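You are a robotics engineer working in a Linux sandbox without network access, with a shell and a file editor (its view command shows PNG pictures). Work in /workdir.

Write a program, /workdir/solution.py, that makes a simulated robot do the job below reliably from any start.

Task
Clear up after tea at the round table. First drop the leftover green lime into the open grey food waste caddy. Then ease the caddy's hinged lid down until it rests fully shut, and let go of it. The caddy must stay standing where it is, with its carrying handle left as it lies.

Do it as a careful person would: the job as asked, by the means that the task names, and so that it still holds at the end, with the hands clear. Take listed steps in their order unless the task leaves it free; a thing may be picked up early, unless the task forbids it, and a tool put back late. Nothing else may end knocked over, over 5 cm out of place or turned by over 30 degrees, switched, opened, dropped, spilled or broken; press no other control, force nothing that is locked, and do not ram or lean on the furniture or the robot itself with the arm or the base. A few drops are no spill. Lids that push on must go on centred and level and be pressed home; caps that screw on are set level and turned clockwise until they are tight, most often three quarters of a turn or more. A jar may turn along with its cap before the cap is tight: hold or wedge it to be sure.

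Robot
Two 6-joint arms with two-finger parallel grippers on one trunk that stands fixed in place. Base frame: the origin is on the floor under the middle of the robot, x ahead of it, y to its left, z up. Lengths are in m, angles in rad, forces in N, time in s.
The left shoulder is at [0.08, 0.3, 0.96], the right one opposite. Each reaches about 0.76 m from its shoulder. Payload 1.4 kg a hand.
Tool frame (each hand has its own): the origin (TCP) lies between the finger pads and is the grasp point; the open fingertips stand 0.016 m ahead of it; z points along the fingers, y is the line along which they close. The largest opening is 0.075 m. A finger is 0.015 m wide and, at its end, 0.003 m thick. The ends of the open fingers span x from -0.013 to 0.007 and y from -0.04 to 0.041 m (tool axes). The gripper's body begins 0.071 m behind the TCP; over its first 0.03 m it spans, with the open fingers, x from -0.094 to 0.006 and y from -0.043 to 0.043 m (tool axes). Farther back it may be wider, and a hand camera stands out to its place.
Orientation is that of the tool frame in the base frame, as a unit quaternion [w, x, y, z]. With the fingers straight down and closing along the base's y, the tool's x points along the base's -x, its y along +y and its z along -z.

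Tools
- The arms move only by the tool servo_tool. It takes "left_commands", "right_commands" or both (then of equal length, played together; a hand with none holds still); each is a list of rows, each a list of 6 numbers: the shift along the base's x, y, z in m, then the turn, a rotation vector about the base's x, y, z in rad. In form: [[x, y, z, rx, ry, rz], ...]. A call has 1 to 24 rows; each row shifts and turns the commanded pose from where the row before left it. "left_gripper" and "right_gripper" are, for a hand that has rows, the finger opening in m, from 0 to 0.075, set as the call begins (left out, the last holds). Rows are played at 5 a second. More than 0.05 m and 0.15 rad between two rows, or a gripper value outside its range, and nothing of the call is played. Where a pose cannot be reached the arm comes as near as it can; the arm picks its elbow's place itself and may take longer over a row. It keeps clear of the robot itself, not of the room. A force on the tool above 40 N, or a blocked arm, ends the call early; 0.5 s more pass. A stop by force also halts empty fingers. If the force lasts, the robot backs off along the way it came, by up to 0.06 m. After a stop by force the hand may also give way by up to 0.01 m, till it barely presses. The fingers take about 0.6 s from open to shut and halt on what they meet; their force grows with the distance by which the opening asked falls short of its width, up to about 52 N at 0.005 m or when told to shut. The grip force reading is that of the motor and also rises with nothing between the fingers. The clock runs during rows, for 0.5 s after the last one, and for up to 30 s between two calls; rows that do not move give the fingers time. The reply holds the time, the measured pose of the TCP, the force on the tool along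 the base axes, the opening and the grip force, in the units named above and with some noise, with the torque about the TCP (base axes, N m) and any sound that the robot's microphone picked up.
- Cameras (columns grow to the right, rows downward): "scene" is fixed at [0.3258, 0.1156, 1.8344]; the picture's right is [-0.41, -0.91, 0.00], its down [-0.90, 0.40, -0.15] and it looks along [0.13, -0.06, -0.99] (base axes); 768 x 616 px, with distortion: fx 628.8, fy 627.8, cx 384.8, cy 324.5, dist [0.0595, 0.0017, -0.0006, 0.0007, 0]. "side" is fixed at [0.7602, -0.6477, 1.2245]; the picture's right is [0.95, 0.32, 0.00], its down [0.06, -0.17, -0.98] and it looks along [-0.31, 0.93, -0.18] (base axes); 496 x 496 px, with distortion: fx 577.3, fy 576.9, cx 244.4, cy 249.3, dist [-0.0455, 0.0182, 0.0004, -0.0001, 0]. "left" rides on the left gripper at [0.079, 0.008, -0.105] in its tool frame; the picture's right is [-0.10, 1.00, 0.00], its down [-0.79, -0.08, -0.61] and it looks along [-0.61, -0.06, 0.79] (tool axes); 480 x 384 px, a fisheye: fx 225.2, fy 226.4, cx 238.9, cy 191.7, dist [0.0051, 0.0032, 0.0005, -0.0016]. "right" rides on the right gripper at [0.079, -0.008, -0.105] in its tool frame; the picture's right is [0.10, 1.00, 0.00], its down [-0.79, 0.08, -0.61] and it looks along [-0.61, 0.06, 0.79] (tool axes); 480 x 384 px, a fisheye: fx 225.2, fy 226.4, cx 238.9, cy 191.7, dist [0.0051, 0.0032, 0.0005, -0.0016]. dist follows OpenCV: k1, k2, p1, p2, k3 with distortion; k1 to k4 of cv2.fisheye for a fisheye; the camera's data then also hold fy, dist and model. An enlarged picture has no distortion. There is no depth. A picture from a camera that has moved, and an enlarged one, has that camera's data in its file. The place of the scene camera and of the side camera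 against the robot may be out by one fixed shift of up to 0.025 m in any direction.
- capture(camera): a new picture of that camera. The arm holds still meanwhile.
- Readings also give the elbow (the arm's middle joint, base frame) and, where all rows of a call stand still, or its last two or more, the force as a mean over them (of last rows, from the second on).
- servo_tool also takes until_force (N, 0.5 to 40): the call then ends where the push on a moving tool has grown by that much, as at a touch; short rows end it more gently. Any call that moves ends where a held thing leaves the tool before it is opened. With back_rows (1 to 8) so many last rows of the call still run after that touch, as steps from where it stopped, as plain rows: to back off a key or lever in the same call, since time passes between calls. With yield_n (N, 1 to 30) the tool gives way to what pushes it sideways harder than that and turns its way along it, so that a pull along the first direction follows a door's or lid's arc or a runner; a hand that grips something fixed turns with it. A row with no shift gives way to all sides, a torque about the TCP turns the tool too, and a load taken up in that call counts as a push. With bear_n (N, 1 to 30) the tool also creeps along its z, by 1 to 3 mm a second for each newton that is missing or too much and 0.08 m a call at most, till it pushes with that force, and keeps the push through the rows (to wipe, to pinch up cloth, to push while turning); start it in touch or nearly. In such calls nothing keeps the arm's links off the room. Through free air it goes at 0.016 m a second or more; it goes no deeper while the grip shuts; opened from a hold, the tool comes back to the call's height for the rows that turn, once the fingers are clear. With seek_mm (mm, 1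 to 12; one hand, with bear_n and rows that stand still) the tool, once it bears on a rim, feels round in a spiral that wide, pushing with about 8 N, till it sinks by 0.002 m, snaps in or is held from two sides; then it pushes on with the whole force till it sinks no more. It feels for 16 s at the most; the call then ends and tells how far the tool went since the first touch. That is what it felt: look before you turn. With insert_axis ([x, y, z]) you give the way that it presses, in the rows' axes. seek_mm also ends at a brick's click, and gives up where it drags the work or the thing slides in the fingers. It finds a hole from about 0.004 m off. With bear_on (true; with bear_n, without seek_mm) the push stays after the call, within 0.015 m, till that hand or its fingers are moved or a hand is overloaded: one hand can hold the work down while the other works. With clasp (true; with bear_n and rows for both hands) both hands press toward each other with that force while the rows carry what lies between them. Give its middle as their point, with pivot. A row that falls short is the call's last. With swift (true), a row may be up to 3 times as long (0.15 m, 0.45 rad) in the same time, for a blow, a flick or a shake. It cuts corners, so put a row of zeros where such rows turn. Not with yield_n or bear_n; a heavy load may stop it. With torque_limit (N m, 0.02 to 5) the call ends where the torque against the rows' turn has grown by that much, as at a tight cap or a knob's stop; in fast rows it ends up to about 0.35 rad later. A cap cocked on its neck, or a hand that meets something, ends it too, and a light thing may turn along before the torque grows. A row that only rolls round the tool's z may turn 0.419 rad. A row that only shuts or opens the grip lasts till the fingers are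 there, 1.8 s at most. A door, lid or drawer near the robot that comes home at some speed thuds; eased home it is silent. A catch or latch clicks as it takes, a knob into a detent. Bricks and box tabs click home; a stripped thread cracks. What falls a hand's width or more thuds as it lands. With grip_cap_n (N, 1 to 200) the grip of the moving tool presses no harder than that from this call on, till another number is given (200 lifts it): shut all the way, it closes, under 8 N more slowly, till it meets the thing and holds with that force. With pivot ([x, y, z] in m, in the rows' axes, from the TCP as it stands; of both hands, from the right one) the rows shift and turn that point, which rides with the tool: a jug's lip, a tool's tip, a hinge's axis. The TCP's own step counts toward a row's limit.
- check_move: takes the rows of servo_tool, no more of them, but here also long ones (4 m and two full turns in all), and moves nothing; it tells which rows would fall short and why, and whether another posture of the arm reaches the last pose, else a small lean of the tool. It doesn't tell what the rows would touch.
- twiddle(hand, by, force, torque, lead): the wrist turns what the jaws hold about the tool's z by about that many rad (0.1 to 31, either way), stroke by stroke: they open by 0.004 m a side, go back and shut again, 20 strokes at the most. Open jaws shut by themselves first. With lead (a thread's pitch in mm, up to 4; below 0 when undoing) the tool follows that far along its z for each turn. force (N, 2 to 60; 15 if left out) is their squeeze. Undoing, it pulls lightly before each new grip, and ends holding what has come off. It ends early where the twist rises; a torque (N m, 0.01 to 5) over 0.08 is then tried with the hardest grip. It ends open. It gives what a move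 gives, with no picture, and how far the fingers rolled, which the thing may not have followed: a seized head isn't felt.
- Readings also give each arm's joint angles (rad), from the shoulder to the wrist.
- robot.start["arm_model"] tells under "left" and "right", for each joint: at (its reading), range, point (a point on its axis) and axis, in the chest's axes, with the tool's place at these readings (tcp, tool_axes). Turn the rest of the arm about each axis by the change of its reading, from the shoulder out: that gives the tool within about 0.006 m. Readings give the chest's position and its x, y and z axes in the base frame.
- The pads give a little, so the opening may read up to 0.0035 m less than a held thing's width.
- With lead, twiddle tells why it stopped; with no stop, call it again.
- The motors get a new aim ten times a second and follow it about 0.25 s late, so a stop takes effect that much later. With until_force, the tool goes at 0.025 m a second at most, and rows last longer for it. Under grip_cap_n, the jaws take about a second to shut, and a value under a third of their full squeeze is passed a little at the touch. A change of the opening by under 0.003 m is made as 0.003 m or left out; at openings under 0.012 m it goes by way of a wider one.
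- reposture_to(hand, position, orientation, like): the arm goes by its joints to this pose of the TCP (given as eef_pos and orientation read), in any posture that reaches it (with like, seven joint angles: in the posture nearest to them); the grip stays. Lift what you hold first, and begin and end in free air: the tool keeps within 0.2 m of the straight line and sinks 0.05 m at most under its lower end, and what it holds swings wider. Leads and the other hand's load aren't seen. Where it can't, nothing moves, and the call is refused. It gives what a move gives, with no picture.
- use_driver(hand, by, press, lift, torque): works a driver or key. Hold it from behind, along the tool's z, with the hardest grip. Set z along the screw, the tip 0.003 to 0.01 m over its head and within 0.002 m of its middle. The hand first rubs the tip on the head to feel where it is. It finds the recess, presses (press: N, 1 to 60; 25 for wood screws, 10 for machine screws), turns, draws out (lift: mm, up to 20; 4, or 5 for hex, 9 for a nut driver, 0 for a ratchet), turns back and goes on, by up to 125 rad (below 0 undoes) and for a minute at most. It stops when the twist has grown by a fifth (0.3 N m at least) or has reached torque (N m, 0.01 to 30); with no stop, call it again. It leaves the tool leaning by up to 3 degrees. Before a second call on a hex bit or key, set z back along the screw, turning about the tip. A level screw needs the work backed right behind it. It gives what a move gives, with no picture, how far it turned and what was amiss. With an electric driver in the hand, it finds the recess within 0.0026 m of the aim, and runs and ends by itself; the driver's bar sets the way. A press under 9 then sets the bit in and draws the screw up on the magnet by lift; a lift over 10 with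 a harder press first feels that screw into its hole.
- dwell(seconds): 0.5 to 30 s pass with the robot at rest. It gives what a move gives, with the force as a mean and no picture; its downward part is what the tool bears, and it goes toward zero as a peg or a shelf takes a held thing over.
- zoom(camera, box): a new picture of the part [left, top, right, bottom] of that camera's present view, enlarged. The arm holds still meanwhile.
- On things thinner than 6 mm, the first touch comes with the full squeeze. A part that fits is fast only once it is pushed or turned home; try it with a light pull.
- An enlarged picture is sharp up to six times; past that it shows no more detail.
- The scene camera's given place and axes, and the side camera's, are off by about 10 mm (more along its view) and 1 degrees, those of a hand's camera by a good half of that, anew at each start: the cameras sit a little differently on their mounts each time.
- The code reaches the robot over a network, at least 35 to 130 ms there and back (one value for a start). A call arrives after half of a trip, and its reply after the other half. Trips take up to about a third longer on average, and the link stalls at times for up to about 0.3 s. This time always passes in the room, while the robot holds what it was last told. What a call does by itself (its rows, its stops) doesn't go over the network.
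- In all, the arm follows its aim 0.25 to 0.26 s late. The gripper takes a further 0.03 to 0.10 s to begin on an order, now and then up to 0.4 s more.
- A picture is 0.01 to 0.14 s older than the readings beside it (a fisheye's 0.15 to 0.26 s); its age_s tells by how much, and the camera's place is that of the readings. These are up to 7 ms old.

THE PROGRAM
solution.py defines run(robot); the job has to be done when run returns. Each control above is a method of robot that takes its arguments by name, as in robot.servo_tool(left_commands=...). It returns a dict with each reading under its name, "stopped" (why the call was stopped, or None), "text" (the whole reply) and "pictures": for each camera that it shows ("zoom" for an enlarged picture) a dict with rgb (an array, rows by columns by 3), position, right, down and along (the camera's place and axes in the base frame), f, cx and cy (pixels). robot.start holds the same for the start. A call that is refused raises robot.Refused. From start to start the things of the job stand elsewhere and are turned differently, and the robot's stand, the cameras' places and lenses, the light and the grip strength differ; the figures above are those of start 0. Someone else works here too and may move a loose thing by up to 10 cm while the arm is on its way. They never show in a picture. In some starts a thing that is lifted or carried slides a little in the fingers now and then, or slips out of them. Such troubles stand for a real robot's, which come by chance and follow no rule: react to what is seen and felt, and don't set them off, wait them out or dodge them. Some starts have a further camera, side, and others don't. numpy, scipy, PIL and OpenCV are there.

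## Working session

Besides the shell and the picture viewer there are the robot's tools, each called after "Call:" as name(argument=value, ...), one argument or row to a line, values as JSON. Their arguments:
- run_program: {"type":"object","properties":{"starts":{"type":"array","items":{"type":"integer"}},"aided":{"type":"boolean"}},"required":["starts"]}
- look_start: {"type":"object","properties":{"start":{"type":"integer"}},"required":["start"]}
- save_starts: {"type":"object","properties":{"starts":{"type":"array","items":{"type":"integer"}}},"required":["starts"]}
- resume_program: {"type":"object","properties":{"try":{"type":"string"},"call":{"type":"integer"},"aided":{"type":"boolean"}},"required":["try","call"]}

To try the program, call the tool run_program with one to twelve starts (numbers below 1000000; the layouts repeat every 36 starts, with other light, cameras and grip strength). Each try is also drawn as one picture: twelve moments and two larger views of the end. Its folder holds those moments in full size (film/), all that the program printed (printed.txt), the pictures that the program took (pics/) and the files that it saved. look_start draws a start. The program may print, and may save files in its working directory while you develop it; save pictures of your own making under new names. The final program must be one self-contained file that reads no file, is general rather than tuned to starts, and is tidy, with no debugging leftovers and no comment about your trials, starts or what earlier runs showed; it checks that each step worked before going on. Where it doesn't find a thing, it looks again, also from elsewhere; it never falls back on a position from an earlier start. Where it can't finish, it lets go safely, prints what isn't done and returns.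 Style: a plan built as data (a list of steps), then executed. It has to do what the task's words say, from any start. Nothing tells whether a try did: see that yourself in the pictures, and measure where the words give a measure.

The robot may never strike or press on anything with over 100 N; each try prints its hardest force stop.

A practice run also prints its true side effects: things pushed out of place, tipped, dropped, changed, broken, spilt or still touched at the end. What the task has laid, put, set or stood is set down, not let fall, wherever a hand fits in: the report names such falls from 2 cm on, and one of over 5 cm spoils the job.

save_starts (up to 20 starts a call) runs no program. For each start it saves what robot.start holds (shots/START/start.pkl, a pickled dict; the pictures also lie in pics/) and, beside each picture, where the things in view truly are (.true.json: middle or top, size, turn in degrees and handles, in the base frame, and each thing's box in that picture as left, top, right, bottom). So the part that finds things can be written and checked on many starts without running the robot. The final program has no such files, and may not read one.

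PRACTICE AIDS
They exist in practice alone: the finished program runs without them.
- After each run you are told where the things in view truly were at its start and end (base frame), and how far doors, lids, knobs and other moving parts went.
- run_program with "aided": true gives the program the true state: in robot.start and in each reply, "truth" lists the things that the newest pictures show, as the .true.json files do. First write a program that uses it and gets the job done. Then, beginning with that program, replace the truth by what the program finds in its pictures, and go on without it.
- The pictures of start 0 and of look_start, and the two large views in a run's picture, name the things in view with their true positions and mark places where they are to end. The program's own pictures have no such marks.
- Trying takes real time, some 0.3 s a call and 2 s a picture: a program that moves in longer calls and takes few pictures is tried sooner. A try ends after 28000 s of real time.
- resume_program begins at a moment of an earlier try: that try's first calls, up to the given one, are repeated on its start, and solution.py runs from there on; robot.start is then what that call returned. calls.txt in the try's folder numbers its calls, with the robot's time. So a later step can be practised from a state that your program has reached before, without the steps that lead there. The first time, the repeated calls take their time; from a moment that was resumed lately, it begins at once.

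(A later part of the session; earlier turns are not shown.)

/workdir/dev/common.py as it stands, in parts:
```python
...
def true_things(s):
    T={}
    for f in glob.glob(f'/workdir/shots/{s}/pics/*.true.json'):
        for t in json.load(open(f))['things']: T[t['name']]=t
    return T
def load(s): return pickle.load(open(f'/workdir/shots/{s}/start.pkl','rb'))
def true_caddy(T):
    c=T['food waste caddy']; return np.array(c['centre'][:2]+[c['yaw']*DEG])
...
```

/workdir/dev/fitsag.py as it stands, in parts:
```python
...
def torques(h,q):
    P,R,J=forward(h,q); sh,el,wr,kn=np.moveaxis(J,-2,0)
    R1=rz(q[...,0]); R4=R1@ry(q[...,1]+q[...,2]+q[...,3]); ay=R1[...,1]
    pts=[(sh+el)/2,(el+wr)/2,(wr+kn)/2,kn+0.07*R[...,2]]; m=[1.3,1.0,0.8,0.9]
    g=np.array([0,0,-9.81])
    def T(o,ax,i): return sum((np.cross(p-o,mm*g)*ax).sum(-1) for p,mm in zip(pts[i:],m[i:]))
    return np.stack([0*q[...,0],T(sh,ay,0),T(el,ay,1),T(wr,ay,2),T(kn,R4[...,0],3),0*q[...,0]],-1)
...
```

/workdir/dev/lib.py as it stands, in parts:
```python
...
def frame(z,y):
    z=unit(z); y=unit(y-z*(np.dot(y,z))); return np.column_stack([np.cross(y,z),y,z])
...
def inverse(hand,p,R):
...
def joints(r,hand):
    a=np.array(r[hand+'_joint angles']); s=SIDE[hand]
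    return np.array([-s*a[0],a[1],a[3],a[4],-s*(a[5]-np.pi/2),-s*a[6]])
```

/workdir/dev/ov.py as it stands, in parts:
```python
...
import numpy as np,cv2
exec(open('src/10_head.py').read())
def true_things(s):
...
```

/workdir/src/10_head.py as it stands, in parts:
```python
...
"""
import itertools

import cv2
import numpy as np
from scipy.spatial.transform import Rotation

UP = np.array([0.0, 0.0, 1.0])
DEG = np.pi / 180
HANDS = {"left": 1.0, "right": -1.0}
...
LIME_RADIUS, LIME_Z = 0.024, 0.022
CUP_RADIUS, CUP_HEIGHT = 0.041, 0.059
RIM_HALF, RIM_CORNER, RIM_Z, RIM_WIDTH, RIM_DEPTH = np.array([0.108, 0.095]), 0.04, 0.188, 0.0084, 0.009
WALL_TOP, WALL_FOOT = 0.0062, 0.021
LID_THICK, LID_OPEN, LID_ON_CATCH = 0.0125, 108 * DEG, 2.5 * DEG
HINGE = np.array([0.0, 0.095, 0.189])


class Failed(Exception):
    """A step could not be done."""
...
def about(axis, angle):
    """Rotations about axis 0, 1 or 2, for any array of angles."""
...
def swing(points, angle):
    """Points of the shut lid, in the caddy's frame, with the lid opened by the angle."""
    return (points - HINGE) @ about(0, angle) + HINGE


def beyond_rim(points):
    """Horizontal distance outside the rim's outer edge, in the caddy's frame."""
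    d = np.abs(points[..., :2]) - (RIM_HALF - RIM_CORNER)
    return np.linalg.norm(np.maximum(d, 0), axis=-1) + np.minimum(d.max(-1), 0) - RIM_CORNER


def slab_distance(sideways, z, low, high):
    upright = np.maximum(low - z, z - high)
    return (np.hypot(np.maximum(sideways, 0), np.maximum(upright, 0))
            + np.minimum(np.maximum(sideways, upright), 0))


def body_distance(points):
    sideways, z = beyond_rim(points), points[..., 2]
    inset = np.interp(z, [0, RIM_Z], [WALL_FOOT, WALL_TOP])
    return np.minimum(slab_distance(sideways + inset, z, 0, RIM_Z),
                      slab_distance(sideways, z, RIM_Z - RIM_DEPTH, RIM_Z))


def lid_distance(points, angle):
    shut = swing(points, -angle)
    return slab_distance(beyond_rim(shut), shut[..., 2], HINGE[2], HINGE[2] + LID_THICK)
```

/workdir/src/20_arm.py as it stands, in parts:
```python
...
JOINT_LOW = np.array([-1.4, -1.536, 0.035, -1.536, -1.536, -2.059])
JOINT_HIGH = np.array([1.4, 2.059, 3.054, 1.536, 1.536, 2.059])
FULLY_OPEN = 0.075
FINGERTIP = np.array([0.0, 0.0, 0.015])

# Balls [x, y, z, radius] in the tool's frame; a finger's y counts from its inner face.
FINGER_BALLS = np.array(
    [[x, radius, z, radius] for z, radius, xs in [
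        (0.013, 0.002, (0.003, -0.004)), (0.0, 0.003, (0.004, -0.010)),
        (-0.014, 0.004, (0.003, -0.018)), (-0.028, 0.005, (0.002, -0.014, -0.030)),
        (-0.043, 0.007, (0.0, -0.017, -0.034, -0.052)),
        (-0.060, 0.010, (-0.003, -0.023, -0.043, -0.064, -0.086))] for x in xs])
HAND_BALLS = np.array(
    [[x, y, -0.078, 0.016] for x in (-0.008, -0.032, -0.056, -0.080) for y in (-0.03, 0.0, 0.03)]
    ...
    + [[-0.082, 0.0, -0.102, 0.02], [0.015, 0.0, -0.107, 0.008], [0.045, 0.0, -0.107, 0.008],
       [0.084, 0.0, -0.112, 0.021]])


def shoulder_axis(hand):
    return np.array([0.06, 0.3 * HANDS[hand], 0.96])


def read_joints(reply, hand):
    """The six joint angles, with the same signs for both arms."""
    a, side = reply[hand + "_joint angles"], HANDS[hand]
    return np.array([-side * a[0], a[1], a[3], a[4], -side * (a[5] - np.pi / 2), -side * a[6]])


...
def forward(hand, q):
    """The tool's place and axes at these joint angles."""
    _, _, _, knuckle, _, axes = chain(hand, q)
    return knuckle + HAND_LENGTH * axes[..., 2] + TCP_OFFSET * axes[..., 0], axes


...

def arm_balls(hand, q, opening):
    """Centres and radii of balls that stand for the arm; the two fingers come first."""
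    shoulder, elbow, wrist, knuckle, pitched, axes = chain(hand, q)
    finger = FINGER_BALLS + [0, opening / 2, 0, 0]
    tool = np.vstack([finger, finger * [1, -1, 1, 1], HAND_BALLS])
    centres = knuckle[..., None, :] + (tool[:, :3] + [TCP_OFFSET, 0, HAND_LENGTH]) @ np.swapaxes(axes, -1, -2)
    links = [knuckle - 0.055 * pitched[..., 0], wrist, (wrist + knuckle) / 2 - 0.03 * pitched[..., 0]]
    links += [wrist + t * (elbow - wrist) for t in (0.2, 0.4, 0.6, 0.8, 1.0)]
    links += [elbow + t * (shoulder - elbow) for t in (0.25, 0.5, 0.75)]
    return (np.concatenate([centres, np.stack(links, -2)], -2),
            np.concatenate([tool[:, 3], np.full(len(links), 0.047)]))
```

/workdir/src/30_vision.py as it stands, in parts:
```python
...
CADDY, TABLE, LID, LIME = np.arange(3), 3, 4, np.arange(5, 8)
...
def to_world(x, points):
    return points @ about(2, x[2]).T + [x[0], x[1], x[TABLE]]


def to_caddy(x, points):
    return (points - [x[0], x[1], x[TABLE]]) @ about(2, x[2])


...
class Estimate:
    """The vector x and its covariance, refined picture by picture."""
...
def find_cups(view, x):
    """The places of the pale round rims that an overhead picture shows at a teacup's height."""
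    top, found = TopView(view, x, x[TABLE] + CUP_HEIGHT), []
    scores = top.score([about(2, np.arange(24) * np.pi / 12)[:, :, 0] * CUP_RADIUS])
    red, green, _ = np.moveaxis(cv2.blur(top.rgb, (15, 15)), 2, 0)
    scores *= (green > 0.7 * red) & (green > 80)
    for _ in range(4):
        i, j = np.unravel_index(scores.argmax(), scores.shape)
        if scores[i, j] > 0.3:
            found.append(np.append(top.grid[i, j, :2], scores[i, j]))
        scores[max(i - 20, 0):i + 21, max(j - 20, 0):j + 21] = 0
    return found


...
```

View /workdir/dev/a.png

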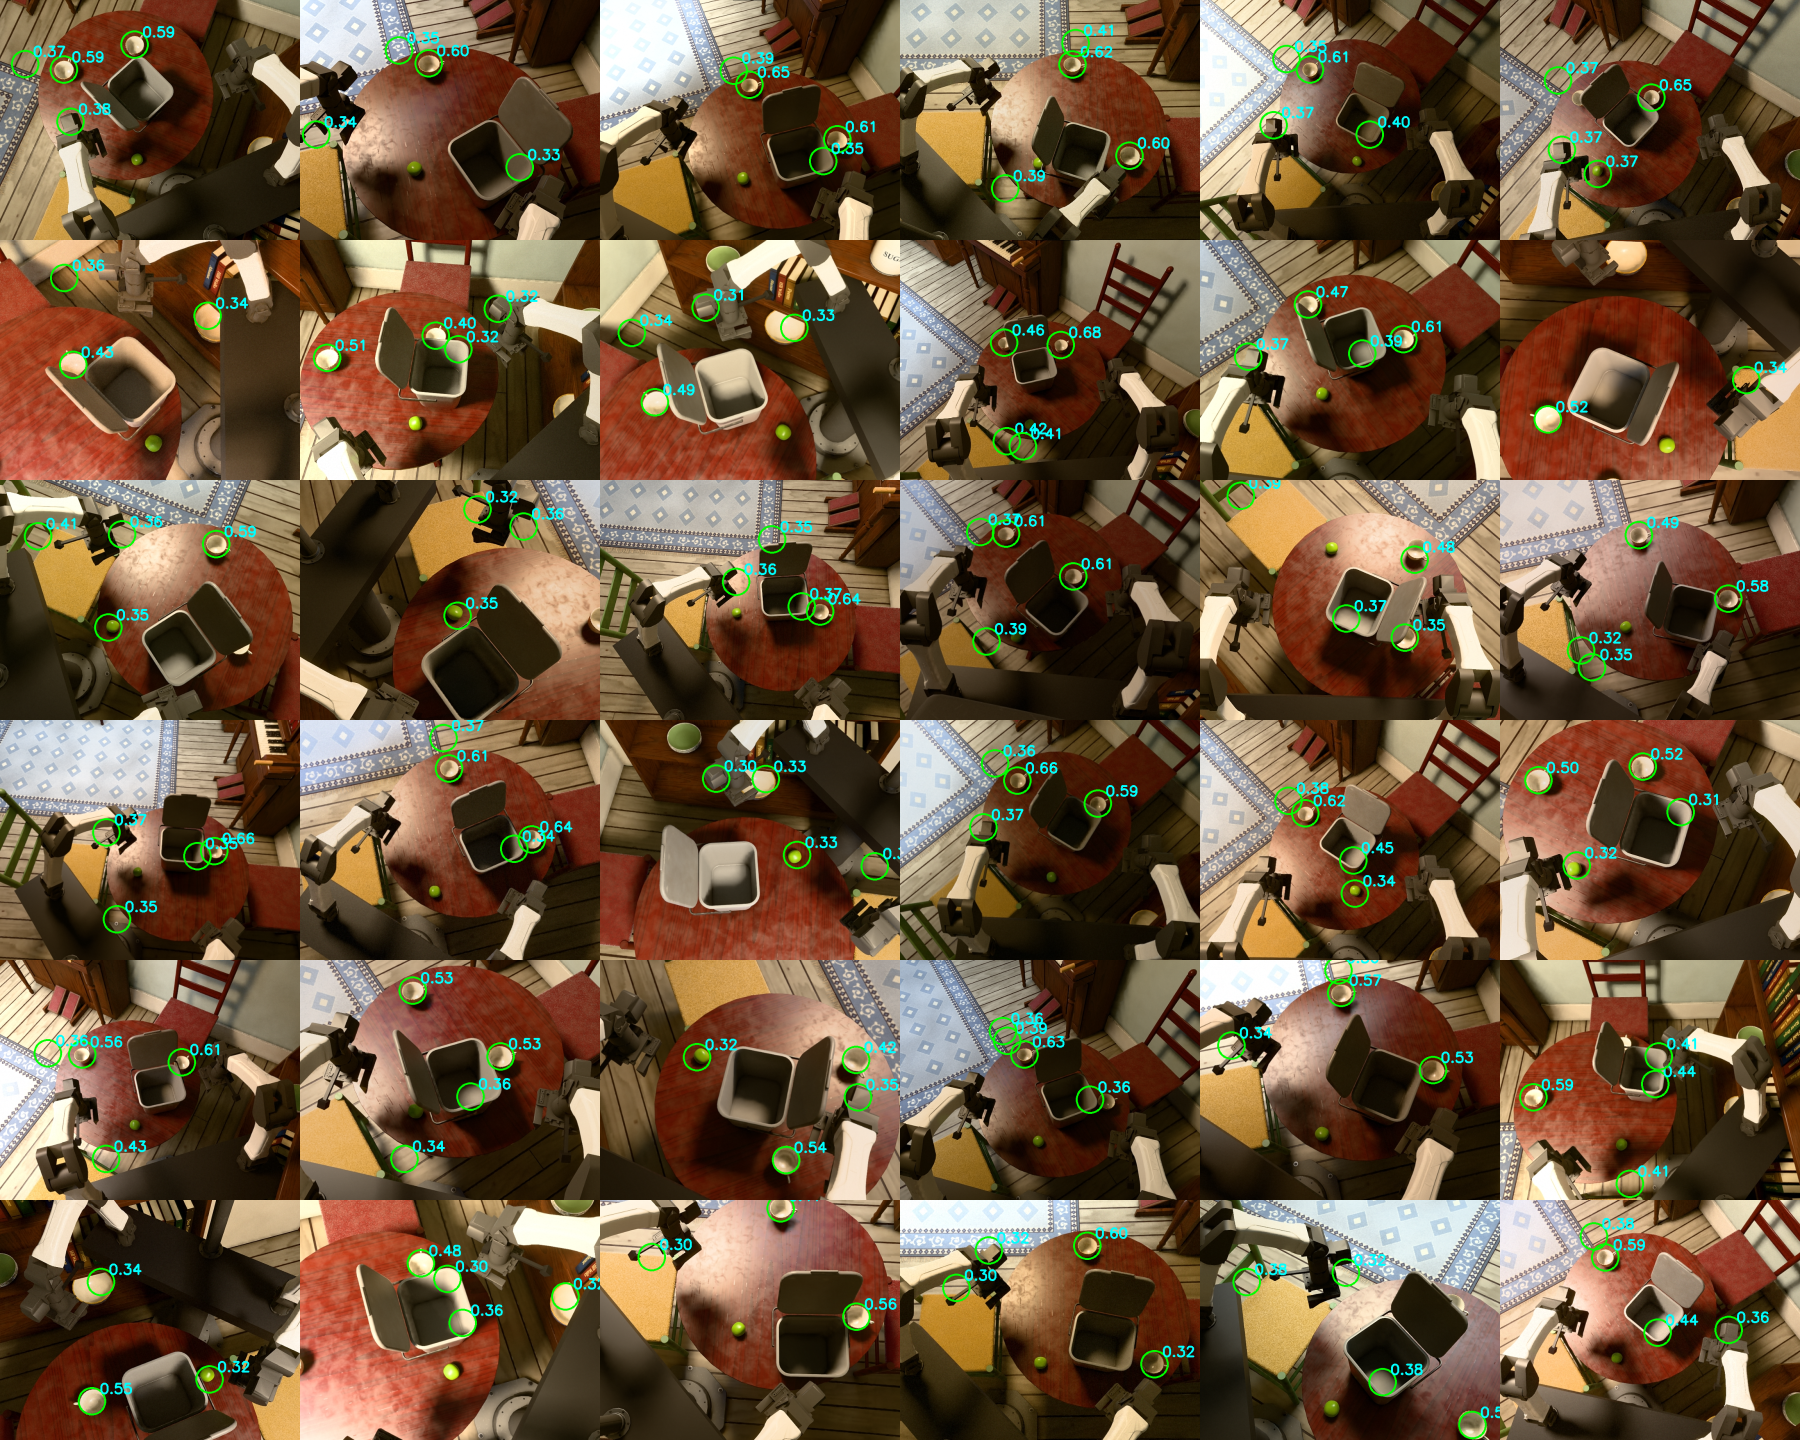

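```bash
cd /workdir; timeout 200 python dev/fitsag.py; timeout 100 python - <<'E'
import sys; sys.path.insert(0,'dev')
from lib import *
from fitsag import torques
for s in (29,9,28,35):
    h,log,pics=pickle.load(open(f'runs/009_start{s}/log.pkl','rb'))
    qc=np.array([inverse(h,*c)[0] for c,r in log]); qm=np.array([joints(r,h) for c,r in log]); e=np.degrees(qm-qc)[1:]; d=np.sign(np.diff(qc,axis=0)); tau=torques(h,qm)[1:]
    print(s,'mean',e.mean(0).round(2),'fric',(e*d).mean(0).round(2),'res',(e-e.mean(0)-(e*d).mean(0)*d).std(0).round(2))
E
grep -n "" runs/006_start0/printed.txt | cut -c1-220 | tail -32
```

```text
29 left 14 world diff mean [  2.7857   0.4429 -11.9857] std [4.4296 4.4828 3.6901]
   0 off [2.9 1.  5.2] dq [-0.23  1.85 -1.94  2.63 -0.77  0.01] k deg/Nm [0. 0. 0. 0. 0.] rms [2.11 2.33 2.01]
   1 off [3.  0.9 5.1] dq [-0.22  2.82 -2.7   2.04 -0.73  0.01] k deg/Nm [-0.09  0.08  0.97 -1.55  0.  ] rms [1.88 2.33 1.16]
   2 off [3.  0.9 5. ] dq [-0.23  2.84 -2.7   2.05 -0.73  0.01] k deg/Nm [-0.09  0.08  0.95 -1.29 -0.09] rms [1.87 2.34 1.15]
   tau range [-0.      6.4981  5.4632  0.4099 -0.4075 -0.    ] [-0.     13.1064  6.4946  1.5078  0.2825 -0.    ]
9 left 40 world diff mean [ 4.16  0.28 -8.38] std [3.0846 5.1176 2.3722]
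   0 off [ 2.4 -1.2  8.8] dq [-0.15  0.51 -0.49  0.93 -0.58 -0.01] k deg/Nm [0. 0. 0. 0. 0.] rms [1.   1.72 1.15]
   1 off [ 2.3 -1.   9.6] dq [-0.16  0.3  -1.47  0.7  -0.6  -0.01] k deg/Nm [0.   0.17 0.42 1.18 0.  ] rms [0.95 1.67 0.93]
   2 off [ 2.4 -1.   9.8] dq [-0.15  0.16 -1.24  0.5  -0.58 -0.01] k deg/Nm [ 0.    0.15  0.55 -0.18  0.51] rms [0.89 1.63 0.95]
   tau range [-0.      5.7713  4.8337  0.1238 -0.4273 -0.    ] [-0.     13.7024  6.7009  1.5344  0.513  -0.    ]
28 right 40 world diff mean [ 1.89    0.9725 -3.325 ] std [2.5756 4.2756 3.5428]
   0 off [0.3 2.9 7. ] dq [ 0.5  -0.65  0.96 -0.7   1.75  0.02] k deg/Nm [0. 0. 0. 0. 0.] rms [0.53 1.29 0.72]
   1 off [0.4 2.9 7.8] dq [ 0.49 -1.33  1.06 -1.01  1.7   0.02] k deg/Nm [0.05 0.02 0.27 0.53 0.  ] rms [0.41 1.29 0.49]
   2 off [0.5 2.9 7.9] dq [ 0.49 -1.38  1.1  -1.06  1.71  0.02] k deg/Nm [0.05 0.02 0.31 0.18 0.14] rms [0.41 1.28 0.5 ]
   tau range [-0.      6.0014  4.6928 -0.2077 -0.4534 -0.    ] [-0.     12.8059  6.9295  1.5252  0.5116 -0.    ]
35 left 40 world diff mean [ 5.1625  1.36   -7.725 ] std [2.8237 3.0377 2.5351]
   0 off [-1.7 -0.4  7.6] dq [ 0.72  0.7  -0.65  1.09  1.53 -0.  ] k deg/Nm [0. 0. 0. 0. 0.] rms [0.96 1.63 1.19]
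   1 off [-1.9 -0.3  8.2] dq [ 0.69  1.03 -1.6   0.87  1.44 -0.  ] k deg/Nm [-0.04  0.15  0.5   0.54  0.  ] rms [0.81 1.67 0.58]
   2 off [-1.9 -0.3  8.3] dq [ 0.69  0.96 -1.52  0.81  1.44 -0.  ] k deg/Nm [-0.04  0.14  0.54  0.04  0.18] rms [0.79 1.68 0.58]
   tau range [-0.      6.1883  4.0487 -0.1566 -0.4912 -0.    ] [-0.     13.0038  6.9236  1.4835  0.4693 -0.    ]
29 mean [-0.27  0.27 -0.09  0.59 -0.36 -0.29] fric [-0.21 -0.4  -0.33 -0.35 -0.35 -0.3 ] res [0.19 0.65 0.92 0.81 0.37 0.27]
9 mean [ 0.13 -0.12  0.63 -0.19  0.07  0.05] fric [-0.16 -0.47 -0.1   0.02 -0.53 -0.34] res [0.18 0.75 0.85 1.26 0.64 0.38]
28 mean [-0.17 -0.88  1.29  0.59 -0.12 -0.18] fric [-0.1  -0.4  -0.51 -0.35 -0.52 -0.4 ] res [0.3  0.58 0.64 0.71 0.49 0.34]
35 mean [ 0.11 -0.07  0.61  0.39  0.09  0.55] fric [-0.15 -0.4  -0.47 -0.36 -0.46 -0.34] res [0.17 0.68 0.63 0.75 0.46 0.3 ]
1: P [ 0.5724 -0.0353  0.9978] err [-2.1 -1.5 12.8] [-1.3 -1.   1.1] F [-11.7, 6.8, -4.6] op 0.0 None lid 2.5 [0.573, 0.025, 0.819] {}
2:0.046 P [ 0.5732 -0.0355  0.9733] err [-1.3 -1.7 12.3] [-1.1 -0.5  1.2] F [2.8, -2.6, 2.9] op 0.0 None lid 2.5 [0.573, 0.025, 0.819] {}
3:0.042 P [ 0.5737 -0.0357  0.9705] err [-0.8 -1.9 13.5] [-1.2 -0.6  1.2] F [1.9, -1.2, 3.3] op 0.0 None lid 2.5 [0.573, 0.025, 0.819] {}
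4:0.038 P [ 0.5736 -0.0351  0.9659] err [-0.9 -1.3 12.9] [-1.  -0.4  1.1] F [2.1, -1.7, 2.0] op 0.0 None lid 2.5 [0.573, 0.025, 0.819] {}
5:0.034 P [ 0.5758 -0.0363  0.9656] err [ 1.3 -2.5 16.6] [-1.4 -1.1  1.3] F [5.1, -4.2, 2.9] op 0.0 None lid 2.3 [0.573, 0.025, 0.819] {}
6:0.030 P [ 0.5786 -0.0376  0.9647] err [ 4.1 -3.8 19.7] [-2.  -1.9  1.2] F [5.5, -4.0, 3.2] op 0.0 None lid 2.2 [0.573, 0.025, 0.819] {}
7:0.026 P [ 0.5816 -0.0395  0.9642] err [ 7.1 -5.7 23.2] [-2.5 -2.7  1.2] F [1.8, -1.4, 2.5] op 0.0 None lid 2.0 [0.573, 0.025, 0.819] {}
8:0.022 P [ 0.5828 -0.0407  0.964 ] err [ 8.3 -6.9 27. ] [-2.9 -3.3  1.2] F [4.5, -3.5, 3.5] op 0.0 None lid 1.9 [0.573, 0.025, 0.819] {}
9:0.018 P [ 0.5848 -0.0417  0.9634] err [10.3 -7.9 30.4] [-3.4 -3.8  1.1] F [5.2, -3.1, 3.2] op 0.0 None lid 1.8 [0.573, 0.025, 0.819] {}
10:0.014 P [ 0.5865 -0.0429  0.9634] err [12.  -9.1 34.4] [-3.7 -4.4  1.2] F [5.1, -4.6, 3.6] op 0.0 None lid 1.6 [0.573, 0.025, 0.819] {}
11:0.010 P [ 0.5863 -0.0428  0.9584] err [11.8 -9.  33.4] [-3.8 -4.6  1.3] F [5.3, -4.7, 4.1] op 0.0 None lid -0.0 [0.573, 0.025, 0.819] {'heard': 'click'}
12:0.006 P [ 0.5867 -0.0432  0.958 ] err [12.2 -9.4 37. ] [-3.8 -4.8  1. ] F [-4.2, 1.9, 2.3] op 0.0 None lid -0.0 [0.573, 0.025, 0.819] {}
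13:0.002 P [ 0.5884 -0.044   0.9579] err [ 13.9 -10.2  40.9] [-4.1 -5.4  1.1] F [3.8, -3.6, 4.9] op 0.0 None lid -0.0 [0.573, 0.025, 0.819] {}
14:-0.002 P [ 0.5894 -0.0442  0.9578] err [ 14.9 -10.4  44.8] [-4.3 -5.7  1. ] F [3.3, -1.6, 4.4] op 0.0 None lid -0.0 [0.573, 0.025, 0.819] {}
15:-0.006 P [ 0.5911 -0.0453  0.9576] err [ 16.6 -11.5  48.6] [-4.8 -6.4  1. ] F [2.8, -2.6, 4.6] op 0.0 None lid -0.0 [0.573, 0.025, 0.819] {}
16:-0.010 P [ 0.5923 -0.0463  0.9573] err [ 17.8 -12.5  52.3] [-5.1 -6.8  1.1] F [4.0, -2.9, 5.2] op 0.0 None lid -0.0 [0.573, 0.025, 0.819] {}
17:-0.014 P [ 0.5924 -0.0467  0.9572] err [ 17.9 -12.9  56.2] [-5.2 -7.1  1.1] F [6.1, -4.5, 7.7] op 0.0 None lid -0.0 [0.573, 0.025, 0.819] {}
18:-0.018 P [ 0.5927 -0.0467  0.9566] err [ 18.2 -12.9  59.6] [-5.2 -7.1  1.1] F [3.3, -3.4, 9.5] op 0.0 None lid -0.0 [0.573, 0.025, 0.819] {}
19:-0.022 P [ 0.5926 -0.0468  0.9563] err [ 18.1 -13.   63.3] [-5.3 -7.3  1.1] F [2.3, -1.9, 10.4] op 0.0 None lid -0.0 [0.573, 0.025, 0.819] {}
20: P [ 0.5736 -0.0323  0.9974] err [-0.9  1.5 12.4] [-1.1 -0.7  0.9] F [-10.8, 7.6, -3.4] op 0.0 None lid -0.0 [0.573, 0.024, 0.819] {}
```

```bash
cd /workdir; python - <<'E'
s=open('src/10_head.py').read()
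s=s.replace("import itertools\n\nimport cv2\nimport numpy as np\n","import cv2\nimport numpy as np\nfrom scipy.sparse.csgraph import dijkstra\nfrom scipy.spatial.distance import cdist\n")
s=s.replace("    return (points - HINGE) @ about(0, angle) + HINGE\n","""    y, z = points[..., 1] - HINGE[1], points[..., 2] - HINGE[2]
    cos, sin = np.cos(angle), np.sin(angle)
    return np.stack(np.broadcast_arrays(points[..., 0], HINGE[1] + cos * y + sin * z, HINGE[2] + cos * z - sin * y), -1)
""")
s=s.replace("HINGE = np.array([0.0, 0.095, 0.189])\n","HINGE = np.array([0.0, 0.095, 0.189])\nHANDLE_HALF, HANDLE_BACK, HANDLE_Z, HANDLE_RADIUS = 0.113, 0.126, 0.156, 0.008\n")
a=s.index("def body_distance"); b=s.index("def lid_distance")
s=s[:a]+'''def body_distance(points, hollow=False):
    sideways, z = beyond_rim(points), points[..., 2]
    wall, rim = sideways + np.interp(z, [0, RIM_Z], [WALL_FOOT, WALL_TOP]), sideways
    if hollow:
        wall, rim = np.maximum(wall, WALL_TOP - RIM_WIDTH - wall), np.maximum(rim, -RIM_WIDTH - rim)
    return np.minimum(slab_distance(wall, z, 0, RIM_Z), slab_distance(rim, z, RIM_Z - RIM_DEPTH, RIM_Z))


def handle_distance(points):
    x, y = np.abs(points[..., 0]) - HANDLE_HALF, points[..., 1] - HANDLE_BACK
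    leg = np.hypot(x, np.maximum(np.maximum(y, -HANDLE_BACK - y), 0))
    return np.hypot(np.minimum(leg, np.hypot(y, np.maximum(x, 0))), points[..., 2] - HANDLE_Z) - HANDLE_RADIUS


'''+s[b:]
open('src/10_head.py','w').write(s)
s=open('src/20_arm.py').read()
a=s.index("FINGER_BALLS = np.array("); b=s.index("HAND_BALLS = ")
s=s[:a]+'''FINGER_BALLS = np.array(
    [[x, radius, z, radius] for z, radius, xs in [
        (0.013, 0.002, (0.004, -0.003)), (0.003, 0.0026, (0.004, -0.010)),
        (-0.008, 0.0035, (0.003, -0.008, -0.019)), (-0.020, 0.0055, (0.002, -0.014, -0.029)),
        (-0.034, 0.0085, (-0.001, -0.020, -0.038)), (-0.054, 0.012, (-0.005, -0.027, -0.05, -0.07))] for x in xs])
'''+s[b:]
s=s.replace("       [0.084, 0.0, -0.112, 0.021]])\n","       [0.084, 0.0, -0.112, 0.021]])\nFINGERS = 2 * len(FINGER_BALLS)\n")
s=s.replace("def arm_balls(hand, q, opening):","def arm_balls(hand, q, opening, load=False):")
s=s.replace("HAND_BALLS])\n    centres","HAND_BALLS] + [[0, 0, 0, 1.2 * LIME_RADIUS]] * load)\n    centres")
s=s.replace("FINGERTIP = np.array([0.0, 0.0, 0.015])\n","FINGERTIP = np.array([0.0, 0.0, 0.013])\nSTIFFNESS = np.array([80.0, 80.0, 80.0, 10.0, 10.0, 10.0])\nLEVER = np.array([0.6, 0.6, 0.45, 0.3, 0.22, 0.12])\n")
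open('src/20_arm.py','w').write(s)
s=open('src/30_vision.py').read()
s=s.replace('''        if scores[i, j] > 0.3:
            found.append(np.append(top.grid[i, j, :2], scores[i, j]))''','''        if scores[i, j] > 0.43 and beyond_rim(to_caddy(x, top.grid[i, j])) > 0.02:
            found.append(top.grid[i, j, :2])''')
open('src/30_vision.py','w').write(s)
E
cat > src/40_plan.py <<'E'
# ---------------------------------------------------------------- planning

AMPLE_ROOM, AMPLE_GAP = 0.25, 0.035
STAND_OFF = 0.085
LID_JAWS, LID_LOW = 0.032, 14 * DEG
ANY_TURN = np.array([[80, 195], [-75, 75], [-110, 110]]) * DEG


def wrist_axes(hand, place, turns):
    """Tool axes from a pitch, a swivel and a roll, counted from the arm's way out to the place."""
    out = place - shoulder_axis(hand)
    return (about(2, np.arctan2(out[..., 1], out[..., 0])) @ about(1, turns[..., 0])
            @ about(0, turns[..., 1]) @ about(2, turns[..., 2]))


def grasp_pose(hand, x, grasp, back=0.0):
    """The tool round the lime, or drawn back from it. grasp: three turns and a depth."""
    axes = wrist_axes(hand, x[LIME], grasp)
    return x[LIME] + 0.004 * axes[..., 0] + (grasp[..., 3] - back)[..., None] * axes[..., 2], axes


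def drop_pose(hand, x, drop):
    """The tool over the caddy's mouth. drop: three turns and a place in the caddy's frame."""
    place = to_world(x, drop[..., 3:])
    return place, wrist_axes(hand, place, drop)


def lid_pose(x, hold, angle, back=0.0):
    """The jaws round the edge of the lid at this angle, or drawn back from it.

    hold: which side of the lid, how far round its front corner, which way up the hand is, and the
    hand's swivel, tilt and roll against the lid, first with the lid open and then with it low.
    """
    side, corner = np.sign(hold[..., 0]), np.maximum(hold[..., 1], 0) * np.pi / 2
    reach = RIM_CORNER - 0.007
    point = np.stack([side * (RIM_HALF[0] - RIM_CORNER + reach * np.cos(corner)),
                      RIM_CORNER - RIM_HALF[1] - reach * np.sin(corner) - 0.04 * np.minimum(hold[..., 1], 0),
                      np.full(side.shape, HINGE[2] + LID_THICK / 2)], -1)
    share = np.clip((LID_OPEN - np.asarray(angle)) / (LID_OPEN - LID_LOW), 0, 1)[..., None]
    swivel, tilt, roll = np.moveaxis(hold[..., 3:6] + share * (hold[..., 6:9] - hold[..., 3:6]), -1, 0)
    axes = (about(2, x[2]) @ about(0, -angle) @ about(2, np.arctan2(np.sin(corner), -side * np.cos(corner)) + swivel)
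            @ about(1, np.pi / 2 + tilt) @ about(2, np.sign(hold[..., 2]) * np.pi / 2 + roll))
    return to_world(x, swing(point, angle)) - np.asarray(back)[..., None] * axes[..., 2], axes


def press_pose(hand, x, press, above=0.0):
    """The shut fingertips on the lid, or above it. press: three turns and a place on the lid."""
    spot = np.concatenate([press[..., 3:], np.full_like(press[..., :1], HINGE[2] + LID_THICK + 0.004)], -1)
    spot = to_world(x, swing(spot, LID_ON_CATCH))
    axes = wrist_axes(hand, spot, press)
    return spot - axes @ FINGERTIP + np.asarray(above)[..., None] * UP, axes


def search(merit_of, bounds):
    """The highest merit found by rounds of random draws within the bounds, and its parameters."""
    low, high = np.array(bounds).T
    random = np.random.default_rng(0)
    draws = random.uniform(low, high, (600 * len(low), len(low)))
    for width in (0.12, 0.07, 0.04, 0.02):
        best = draws[np.argsort(-merit_of(draws))[:15]]
        near = best.repeat(20, 0) + random.normal(size=(300, len(low))) * width * (high - low)
        draws = np.vstack([best, np.clip(near, low, high)])
    merits = merit_of(draws)
    return merits.max(), draws[merits.argmax()]


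class Planner:
    """Finds poses and routes for one arm that keep clear of the things as they were last seen."""

    def __init__(self, hand, x, cups, other_arm, lime_lies):
        self.hand, self.x, self.cups, self.lime_lies = hand, x, cups, lime_lies
        centres, radii = other_arm
        keep = (radii > 0.018) | (np.arange(len(radii)) % 6 == 0)
        self.other_arm = centres[keep], radii[keep] + 0.015

    def gaps(self, q, opening, lid=None, load=False):
        """For each thing, the gap between it and each of the arm's balls."""
        centres, radii = arm_balls(self.hand, q, opening, load)
        local = to_caddy(self.x, centres)
        arm = (cdist(centres.reshape(-1, 3), self.other_arm[0]) - self.other_arm[1]).min(1).reshape(local.shape[:-1])
        things = {"table": local[..., 2], "body": body_distance(local, hollow=True), "handle": handle_distance(local),
                  "lid": lid_distance(local, np.asarray(self.x[LID] if lid is None else lid)[..., None]),
                  "arm": arm, "trunk": centres[..., 0] - 0.13 + (radii > 0.04), "room": 0.56 - np.abs(centres[..., 1])}
        for number, cup in enumerate(self.cups):
            sideways = np.linalg.norm(centres[..., :2] - cup, axis=-1) - CUP_RADIUS - 0.012
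            things[number] = slab_distance(sideways, local[..., 2], 0, CUP_HEIGHT)
        if self.lime_lies:
            things["lime"] = np.linalg.norm(centres - self.x[LIME], axis=-1) - LIME_RADIUS
        return {name: distance - radii for name, distance in things.items()}

    def clearance(self, q, opening, lid=None, load=False, close=None):
        """The least gap. close names the things that the fingers may come nearer to, and how near."""
        gaps = self.gaps(q, opening, lid, load)
        for name, near in (close or {}).items():
            gaps[name][..., :FINGERS] = AMPLE_GAP + 6 * (gaps[name][..., :FINGERS] - near)
        return np.min([gap.min(-1) for gap in gaps.values()], 0)

    def leeway(self, poses, opening, **options):
        """For runs of poses: 1 where joints and gaps have ample room all along, 0 where they have none."""
        q, room = inverse(self.hand, *np.broadcast_arrays(poses[0][..., None], poses[1])[:1].__getitem__(0)[..., 0][None], poses[1])
        return q
E
python - <<'E'
s=open('/workdir/src/40_plan.py').read()
a=s.index("        q, room = inverse(self.hand, *np.broadcast_arrays")
s=s[:a]+'''        q, room = inverse(self.hand, *poses)
        jump = np.abs(np.diff(q, axis=1, prepend=q[:, :1])).max(2)
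        room = np.minimum(np.minimum(room, 1.1 - jump).min(1) / AMPLE_ROOM, 1)
        leeway, hopeful = room - 10, np.argsort(-room, kind="stable")[:400]
        gap = self.clearance(q[hopeful], opening, **options).min(1) / AMPLE_GAP
        leeway[hopeful] = np.minimum(room[hopeful], np.minimum(gap, 1))
        return leeway

    def grasp(self):
        def merit(draws):
            poses = grasp_pose(self.hand, self.x, draws[:, None], np.array([0, 0.03, STAND_OFF]))
            axes = poses[1][:, 0]
            return (self.leeway(poses, FULLY_OPEN, close={"table": 0.006, "lime": 0.0}) + 15 * (draws[:, 3] - 0.008)
                    - 0.6 * np.abs(axes[:, 2, 1]) - 0.1 * (1 + axes[:, 2, 2]) - 0.03 * np.abs(draws[:, 1:3]).sum(1))
        return search(merit, [*ANY_TURN, [-0.006, 0.008]])

    def drop(self):
        def merit(draws):
            poses = drop_pose(self.hand, self.x, draws[:, None])
            return (self.leeway(poses, FULLY_OPEN, load=True) - 1.5 * (draws[:, 5] - 0.16)
                    - 4 * np.linalg.norm(draws[:, 3:5], axis=1) - 0.5 * poses[1][:, 0, 2, 1] ** 2
                    - 0.03 * np.abs(draws[:, 1:3]).sum(1))
        return search(merit, [*ANY_TURN, [-0.04, 0.04], [-0.035, 0.025], [0.16, 0.3]])

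    def hold(self):
        angles = np.array([108, 108, 90, 70, 50, 30, 18, 10, 10]) * DEG
        backs = np.array([STAND_OFF, 0, 0, 0, 0, 0, 0, 0, 0.05])

        def merit(draws):
            poses = lid_pose(self.x, draws[:, None], angles, backs)
            return (self.leeway(poses, LID_JAWS, lid=angles, close={"lid": 0.004, "body": 0.002})
                    + 0.2 * np.minimum(draws[:, 1], 0) - draws[:, 3:] ** 2 @ [0.15, 0.3, 0.3, 0.15, 0.8, 2.0])
        turns = np.array([[-50, 50], [-30, 30], [-30, 30], [-50, 50], [-5, 30], [-15, 15]]) * DEG
        return search(merit, [[-1, 1], [-1, 1], [-1, 1], *turns])

    def press(self):
        def merit(draws):
            poses = press_pose(self.hand, self.x, draws[:, None], np.array([0.04, 0.0]))
            return (self.leeway(poses, 0.0, lid=LID_ON_CATCH, close={"lid": -0.001, "body": 0.0, "handle": 0.0})
                    - 0.4 * (1 + poses[1][:, 0, 2, 2]) - 2 * np.abs(draws[:, 3]) - 4 * (draws[:, 4] + 0.058)
                    - 0.03 * np.abs(draws[:, 1:3]).sum(1))
        return search(merit, [*ANY_TURN, [-0.055, 0.055], [-0.058, -0.02]])

    def route(self, start, goal, opening, load=False):
        """Joint angles from start to goal, with a wide berth except where those two have none."""
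        ends = np.array([start, goal])
        at_ends = self.clearance(ends, opening, load=load)

        def spare(q):
            berth = np.minimum((at_ends + 0.1 * cdist(q * LEVER, ends * LEVER)).min(1), AMPLE_GAP) - 0.004
            return self.clearance(q, opening, load=load) - berth
        random = np.random.default_rng(0)
        nodes = start + np.clip(random.uniform(-0.4, 1.4, (500, 1)), 0, 1) * (goal - start)
        nodes += random.normal(size=nodes.shape) * random.uniform(0.1, 0.6, (500, 1))
        nodes = nodes[(inverse(self.hand, *forward(self.hand, nodes))[1] > 0.15) & (spare(nodes) > 0.01)]
        nodes = np.vstack([ends, nodes[((nodes > JOINT_LOW) & (nodes < JOINT_HIGH)).all(1)]])
        lengths, free = cdist(nodes * LEVER, nodes * LEVER) + 0.05, set()
        for _ in range(600):
            far, onward = dijkstra(lengths, indices=1, return_predecessors=True)
            if np.isinf(far[0]):
                break
            path = [0]
            for _ in nodes:
                path += [onward[path[-1]]] * int(path[-1] != 1)
            for i, j in zip(path, path[1:]):
                if (i, j) in free or spare(np.linspace(nodes[i], nodes[j], int(lengths[i, j] / 0.008))).min() >= 0:
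                    free.add((i, j))
                else:
                    lengths[i, j] = lengths[j, i] = 0
                    break
            else:
                return nodes[path]
        raise Failed(f"the {self.hand} arm has no clear way")


'''
open('/workdir/src/40_plan.py','w').write(s)
E
cat > dev/t_plan.py <<'E'
exec(open('/workdir/dev/common.py').read())
ss=[int(a) for a in sys.argv[1:]] or range(36)
for s in ss:
    d=load(s); T=true_things(s); x=Estimate().x; x[:3]=true_caddy(T); x[LIME]=T['lime']['centre'][:2]+[0.747]
    cups=[np.array(t['centre'][:2]) for n,t in T.items() if 'cup' in n]; out={}; t=time.time()
    for h in HANDS:
        o=[k for k in HANDS if k!=h][0]; other=arm_balls(o,read_joints(d,o),0.075)
        P=Planner(h,x,cups,other,True); Q=Planner(h,x,cups,other,False)
        out[h]=[P.grasp(),Q.drop(),Q.hold(),Q.press()]
    b=[max(HANDS,key=lambda h:out[h][k][0]) for k in range(4)]
    print(s,' | '.join('%.2f %.2f'%(out['left'][k][0],out['right'][k][0]) for k in range(4)),'%.1fs'%(time.time()-t),
      'g',(out[b[0]][0][1]*[1/DEG,1/DEG,1/DEG,1e3]).round().astype(int),'z %.2f'%out[b[0]][1][1][5],'h',(out[b[2]][2][1]*([1,10,1]+[1/DEG]*6)).round().astype(int),'p',(out[b[3]][3][1]*([1/DEG]*3+[1e3]*2)).round().astype(int),flush=True)
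E
timeout 550 python dev/t_plan.py
```

```text
0 0.84 0.84 | 0.85 0.88 | 0.97 0.98 | 0.84 0.88 1.9s g [181 -10  86   1] z 0.24 h [ 0  3  1  2 -7 -1 -6  6 -4] p [142  -1 -73   0 -58]
1 0.84 0.84 | 0.86 0.95 | -3.90 0.91 | 0.86 0.96 2.0s g [155   0  -1  -2] z 0.17 h [  1  -2  -1   7 -20  -2  -6   3   3] p [157  -2  -1  -1 -58]
2 0.84 0.84 | 0.79 0.92 | 1.00 0.40 | 0.75 0.95 2.1s g [163   0  -2  -2] z 0.20 h [ 0  2  1  2  3 -1 -3 -1  0] p [152   0  -6   1 -58]
3 0.35 0.20 | 0.69 0.90 | -0.50 0.99 | 0.51 0.93 2.1s g [139  18  17   0] z 0.30 h [-1  2  0 10 -3  2  1 -1  1] p [149   5 -15   0 -58]
4 0.84 0.85 | 0.91 0.91 | -4.59 0.96 | 0.90 0.93 1.9s g [184   3 -45   0] z 0.21 h [  1  -1  -1  -1  -2  -8 -11   5   1] p [148  -2  16   3 -58]
5 0.86 -0.09 | 0.86 0.89 | 1.00 -4.93 | 0.88 0.87 2.0s g [177   0   1  -1] z 0.25 h [-1  0  0  0  0 -3  3  4  0] p [144   1  86   1 -58]
6 0.50 0.34 | 0.96 0.94 | 0.74 -0.65 | 0.94 0.98 2.2s g [138   7   7   0] z 0.18 h [ -1   0   0   7  -6 -14 -28  22  -2] p [168   1  -5  -1 -58]
7 0.57 0.24 | 0.90 0.92 | 0.99 0.28 | 0.88 0.97 2.2s g [169  30 -94  -3] z 0.20 h [-1  1  0  1 -6  4  3  2 -1] p [160   4  -4   1 -58]
8 0.84 0.78 | 0.87 0.95 | 0.95 0.48 | 0.91 0.98 2.1s g [ 172   25 -108    3] z 0.21 h [ -1  -1   1 -13  -9  13  16   2   1] p [163  -5   1   0 -58]
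9 0.88 0.84 | 0.88 0.84 | 0.62 -1.80 | 0.91 0.86 1.9s g [184  -1   3   1] z 0.22 h [ -1  -9   0 -18 -23   0  20   3   2] p [145   5   3  -3 -57]
10 0.72 0.34 | 0.75 0.78 | 0.96 1.00 | 0.54 0.73 1.8s g [178  25 -82  -2] z 0.29 h [ 0  1  1  2  1 -2 -1  0 -1] p [131  -4 -68 -47 -58]
11 0.83 -2.20 | 0.79 0.81 | 0.97 1.00 | 0.60 0.75 1.8s g [144   1   2  -2] z 0.27 h [ 0  1  1  0  2 -1  0  0 -1] p [140   4 104 -47 -57]
12 0.84 0.86 | 0.81 0.97 | 0.91 -1.40 | 0.83 0.97 1.9s g [179   1  26   0] z 0.17 h [ -1  -2   0 -10 -18  -1  -5   7   3] p [159  -1  -1   0 -58]
13 0.83 0.81 | 0.84 0.90 | 1.00 0.94 | 0.76 0.95 2.0s g [ 176   23 -101    1] z 0.24 h [ 0  0  0 -1 -5  1  3  0  0] p [156   5  -1  -3 -58]
14 0.84 0.33 | 0.86 0.78 | 1.00 -4.47 | 0.86 0.81 1.8s g [180   4 -82   0] z 0.24 h [ 0  2  0  0 -4  4  2  1  0] p [140   4  74   0 -58]
15 0.79 0.37 | 0.91 0.94 | 0.70 -0.46 | 0.95 0.99 1.9s g [ 170   28 -108    0] z 0.20 h [  0  -1   1   0  -1   3 -27  22  -3] p [169   3   1   0 -58]
16 -0.65 -1.53 | 0.91 0.92 | 0.77 0.56 | 0.92 0.92 2.2s g [121   3   4  -5] z 0.19 h [  1   5  -1  12 -23  -2  -1  12  -4] p [150  -3  51   1 -58]
17 0.84 0.83 | 0.69 0.91 | -0.15 1.00 | 0.37 0.92 2.0s g [183  10 -77   1] z 0.30 h [ 0  2  0 -7  2  2  5  0 -1] p [144   0   4  -2 -58]
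18 0.85 0.79 | 0.86 0.79 | 0.99 -5.86 | 0.86 0.82 1.8s g [158  -2  -6  -1] z 0.24 h [ 0  0  0 -6 -3  0 -2  4  0] p [140   5  67  -3 -58]
19 0.88 0.87 | 0.82 0.88 | 1.00 0.88 | 0.75 0.93 1.8s g [178   0  -6   0] z 0.22 h [ 0  3  1  1  1  0  0 -1 -1] p [146   2  -1  -2 -58]
20 0.84 0.87 | 0.82 0.85 | -6.92 0.99 | 0.84 0.88 1.8s g [179   0  -4   0] z 0.23 h [  1   0  -1   9  -4   5 -10   3   0] p [145   1 -89   0 -58]
21 0.86 0.87 | 0.87 0.86 | 1.00 0.75 | 0.81 0.91 2.2s g [179   0  11   0] z 0.21 h [ 0  2  1 -2 -1  0  2  2  0] p [146   0 -31   2 -58]
22 0.82 0.84 | 0.83 0.78 | -4.51 0.99 | 0.87 0.81 2.2s g [178  19 -97   2] z 0.29 h [ 0  0  0 12 -6 -5 -2  3  0] p [144  -2 -97   0 -58]
23 0.87 -0.12 | 0.91 0.92 | 0.95 0.36 | 0.91 0.98 2.1s g [174   0  -4   0] z 0.20 h [ -1   0   1  -1   4  -8 -15  11  -1] p [163   0 -10   0 -58]
24 0.83 0.60 | 0.91 0.94 | 0.95 0.78 | 0.95 0.98 2.0s g [180  28 -90   2] z 0.19 h [ -1   0   1  -5 -18  -3  14   2  -3] p [165  -1  -4   1 -58]
25 0.55 0.21 | 0.80 0.92 | -0.08 0.95 | 0.88 0.93 1.9s g [170  30 -87  -6] z 0.25 h [  0   4   1   1 -16   5  -3   6  -4] p [151   1 -16  -5 -58]
26 0.84 -0.28 | 0.93 0.94 | 0.19 0.77 | 0.95 0.93 2.2s g [166  -1  -5  -2] z 0.18 h [ 0  2 -1  5 -3  6 50 20 -2] p [153  -1  -5   0 -58]
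27 0.83 0.80 | 0.84 0.90 | 0.99 -2.38 | 0.84 0.92 1.9s g [152  -8 -15  -1] z 0.24 h [-1  2  1 -8  4  1  4  1  0] p [144  -2   1   1 -58]
28 0.85 0.86 | 0.77 0.91 | 0.65 0.99 | 0.62 0.94 1.8s g [183   2 -32   0] z 0.21 h [ 0  2  0 10  2 -4  8  2  1] p [149  -1  -8  -1 -58]
29 0.88 0.84 | 0.81 0.92 | 1.00 0.44 | 0.76 0.98 1.8s g [180   0 -17   1] z 0.23 h [ 0  0  1  3  0 -2  4  1 -1] p [161   0  -1   1 -58]
30 0.81 0.34 | 0.93 0.91 | 0.95 -2.72 | 0.97 0.93 1.8s g [ 170   25 -110    2] z 0.17 h [  0   4   0 -16  -7   3  21   8   2] p [159   2   2   0 -58]
31 0.72 0.66 | 0.86 0.94 | 1.00 0.50 | 0.85 0.97 2.6s g [140  -3  -5  -2] z 0.24 h [ 0  2  1 -5  3 -1 -2  0 -1] p [162   3  -5   1 -58]
32 0.84 0.85 | 0.79 0.92 | 0.98 0.90 | 0.63 0.98 1.7s g [172  -5 -31  -1] z 0.19 h [ -1   0   0  -5  -1  -1 -13   7  -1] p [164  -2   6  -1 -58]
33 0.84 0.88 | 0.81 0.92 | 1.00 -0.69 | 0.80 0.96 1.9s g [177   0   3   0] z 0.17 h [-1  0  0  0  0 -3  3  4  0] p [156   0   0  -2 -58]
34 0.84 0.83 | 0.88 0.91 | 0.98 -2.80 | 0.92 0.90 1.8s g [178 -20  95   2] z 0.22 h [-1  0  0 -3 -7  0  6  5  3] p [146  -3 -19   0 -58]
35 0.85 0.84 | 0.92 0.91 | -3.56 0.97 | 0.93 0.92 1.9s g [180   0  78   1] z 0.21 h [  1   0  -1   3  -6  -7 -18   5   0] p [147   1 -16   0 -58]
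```

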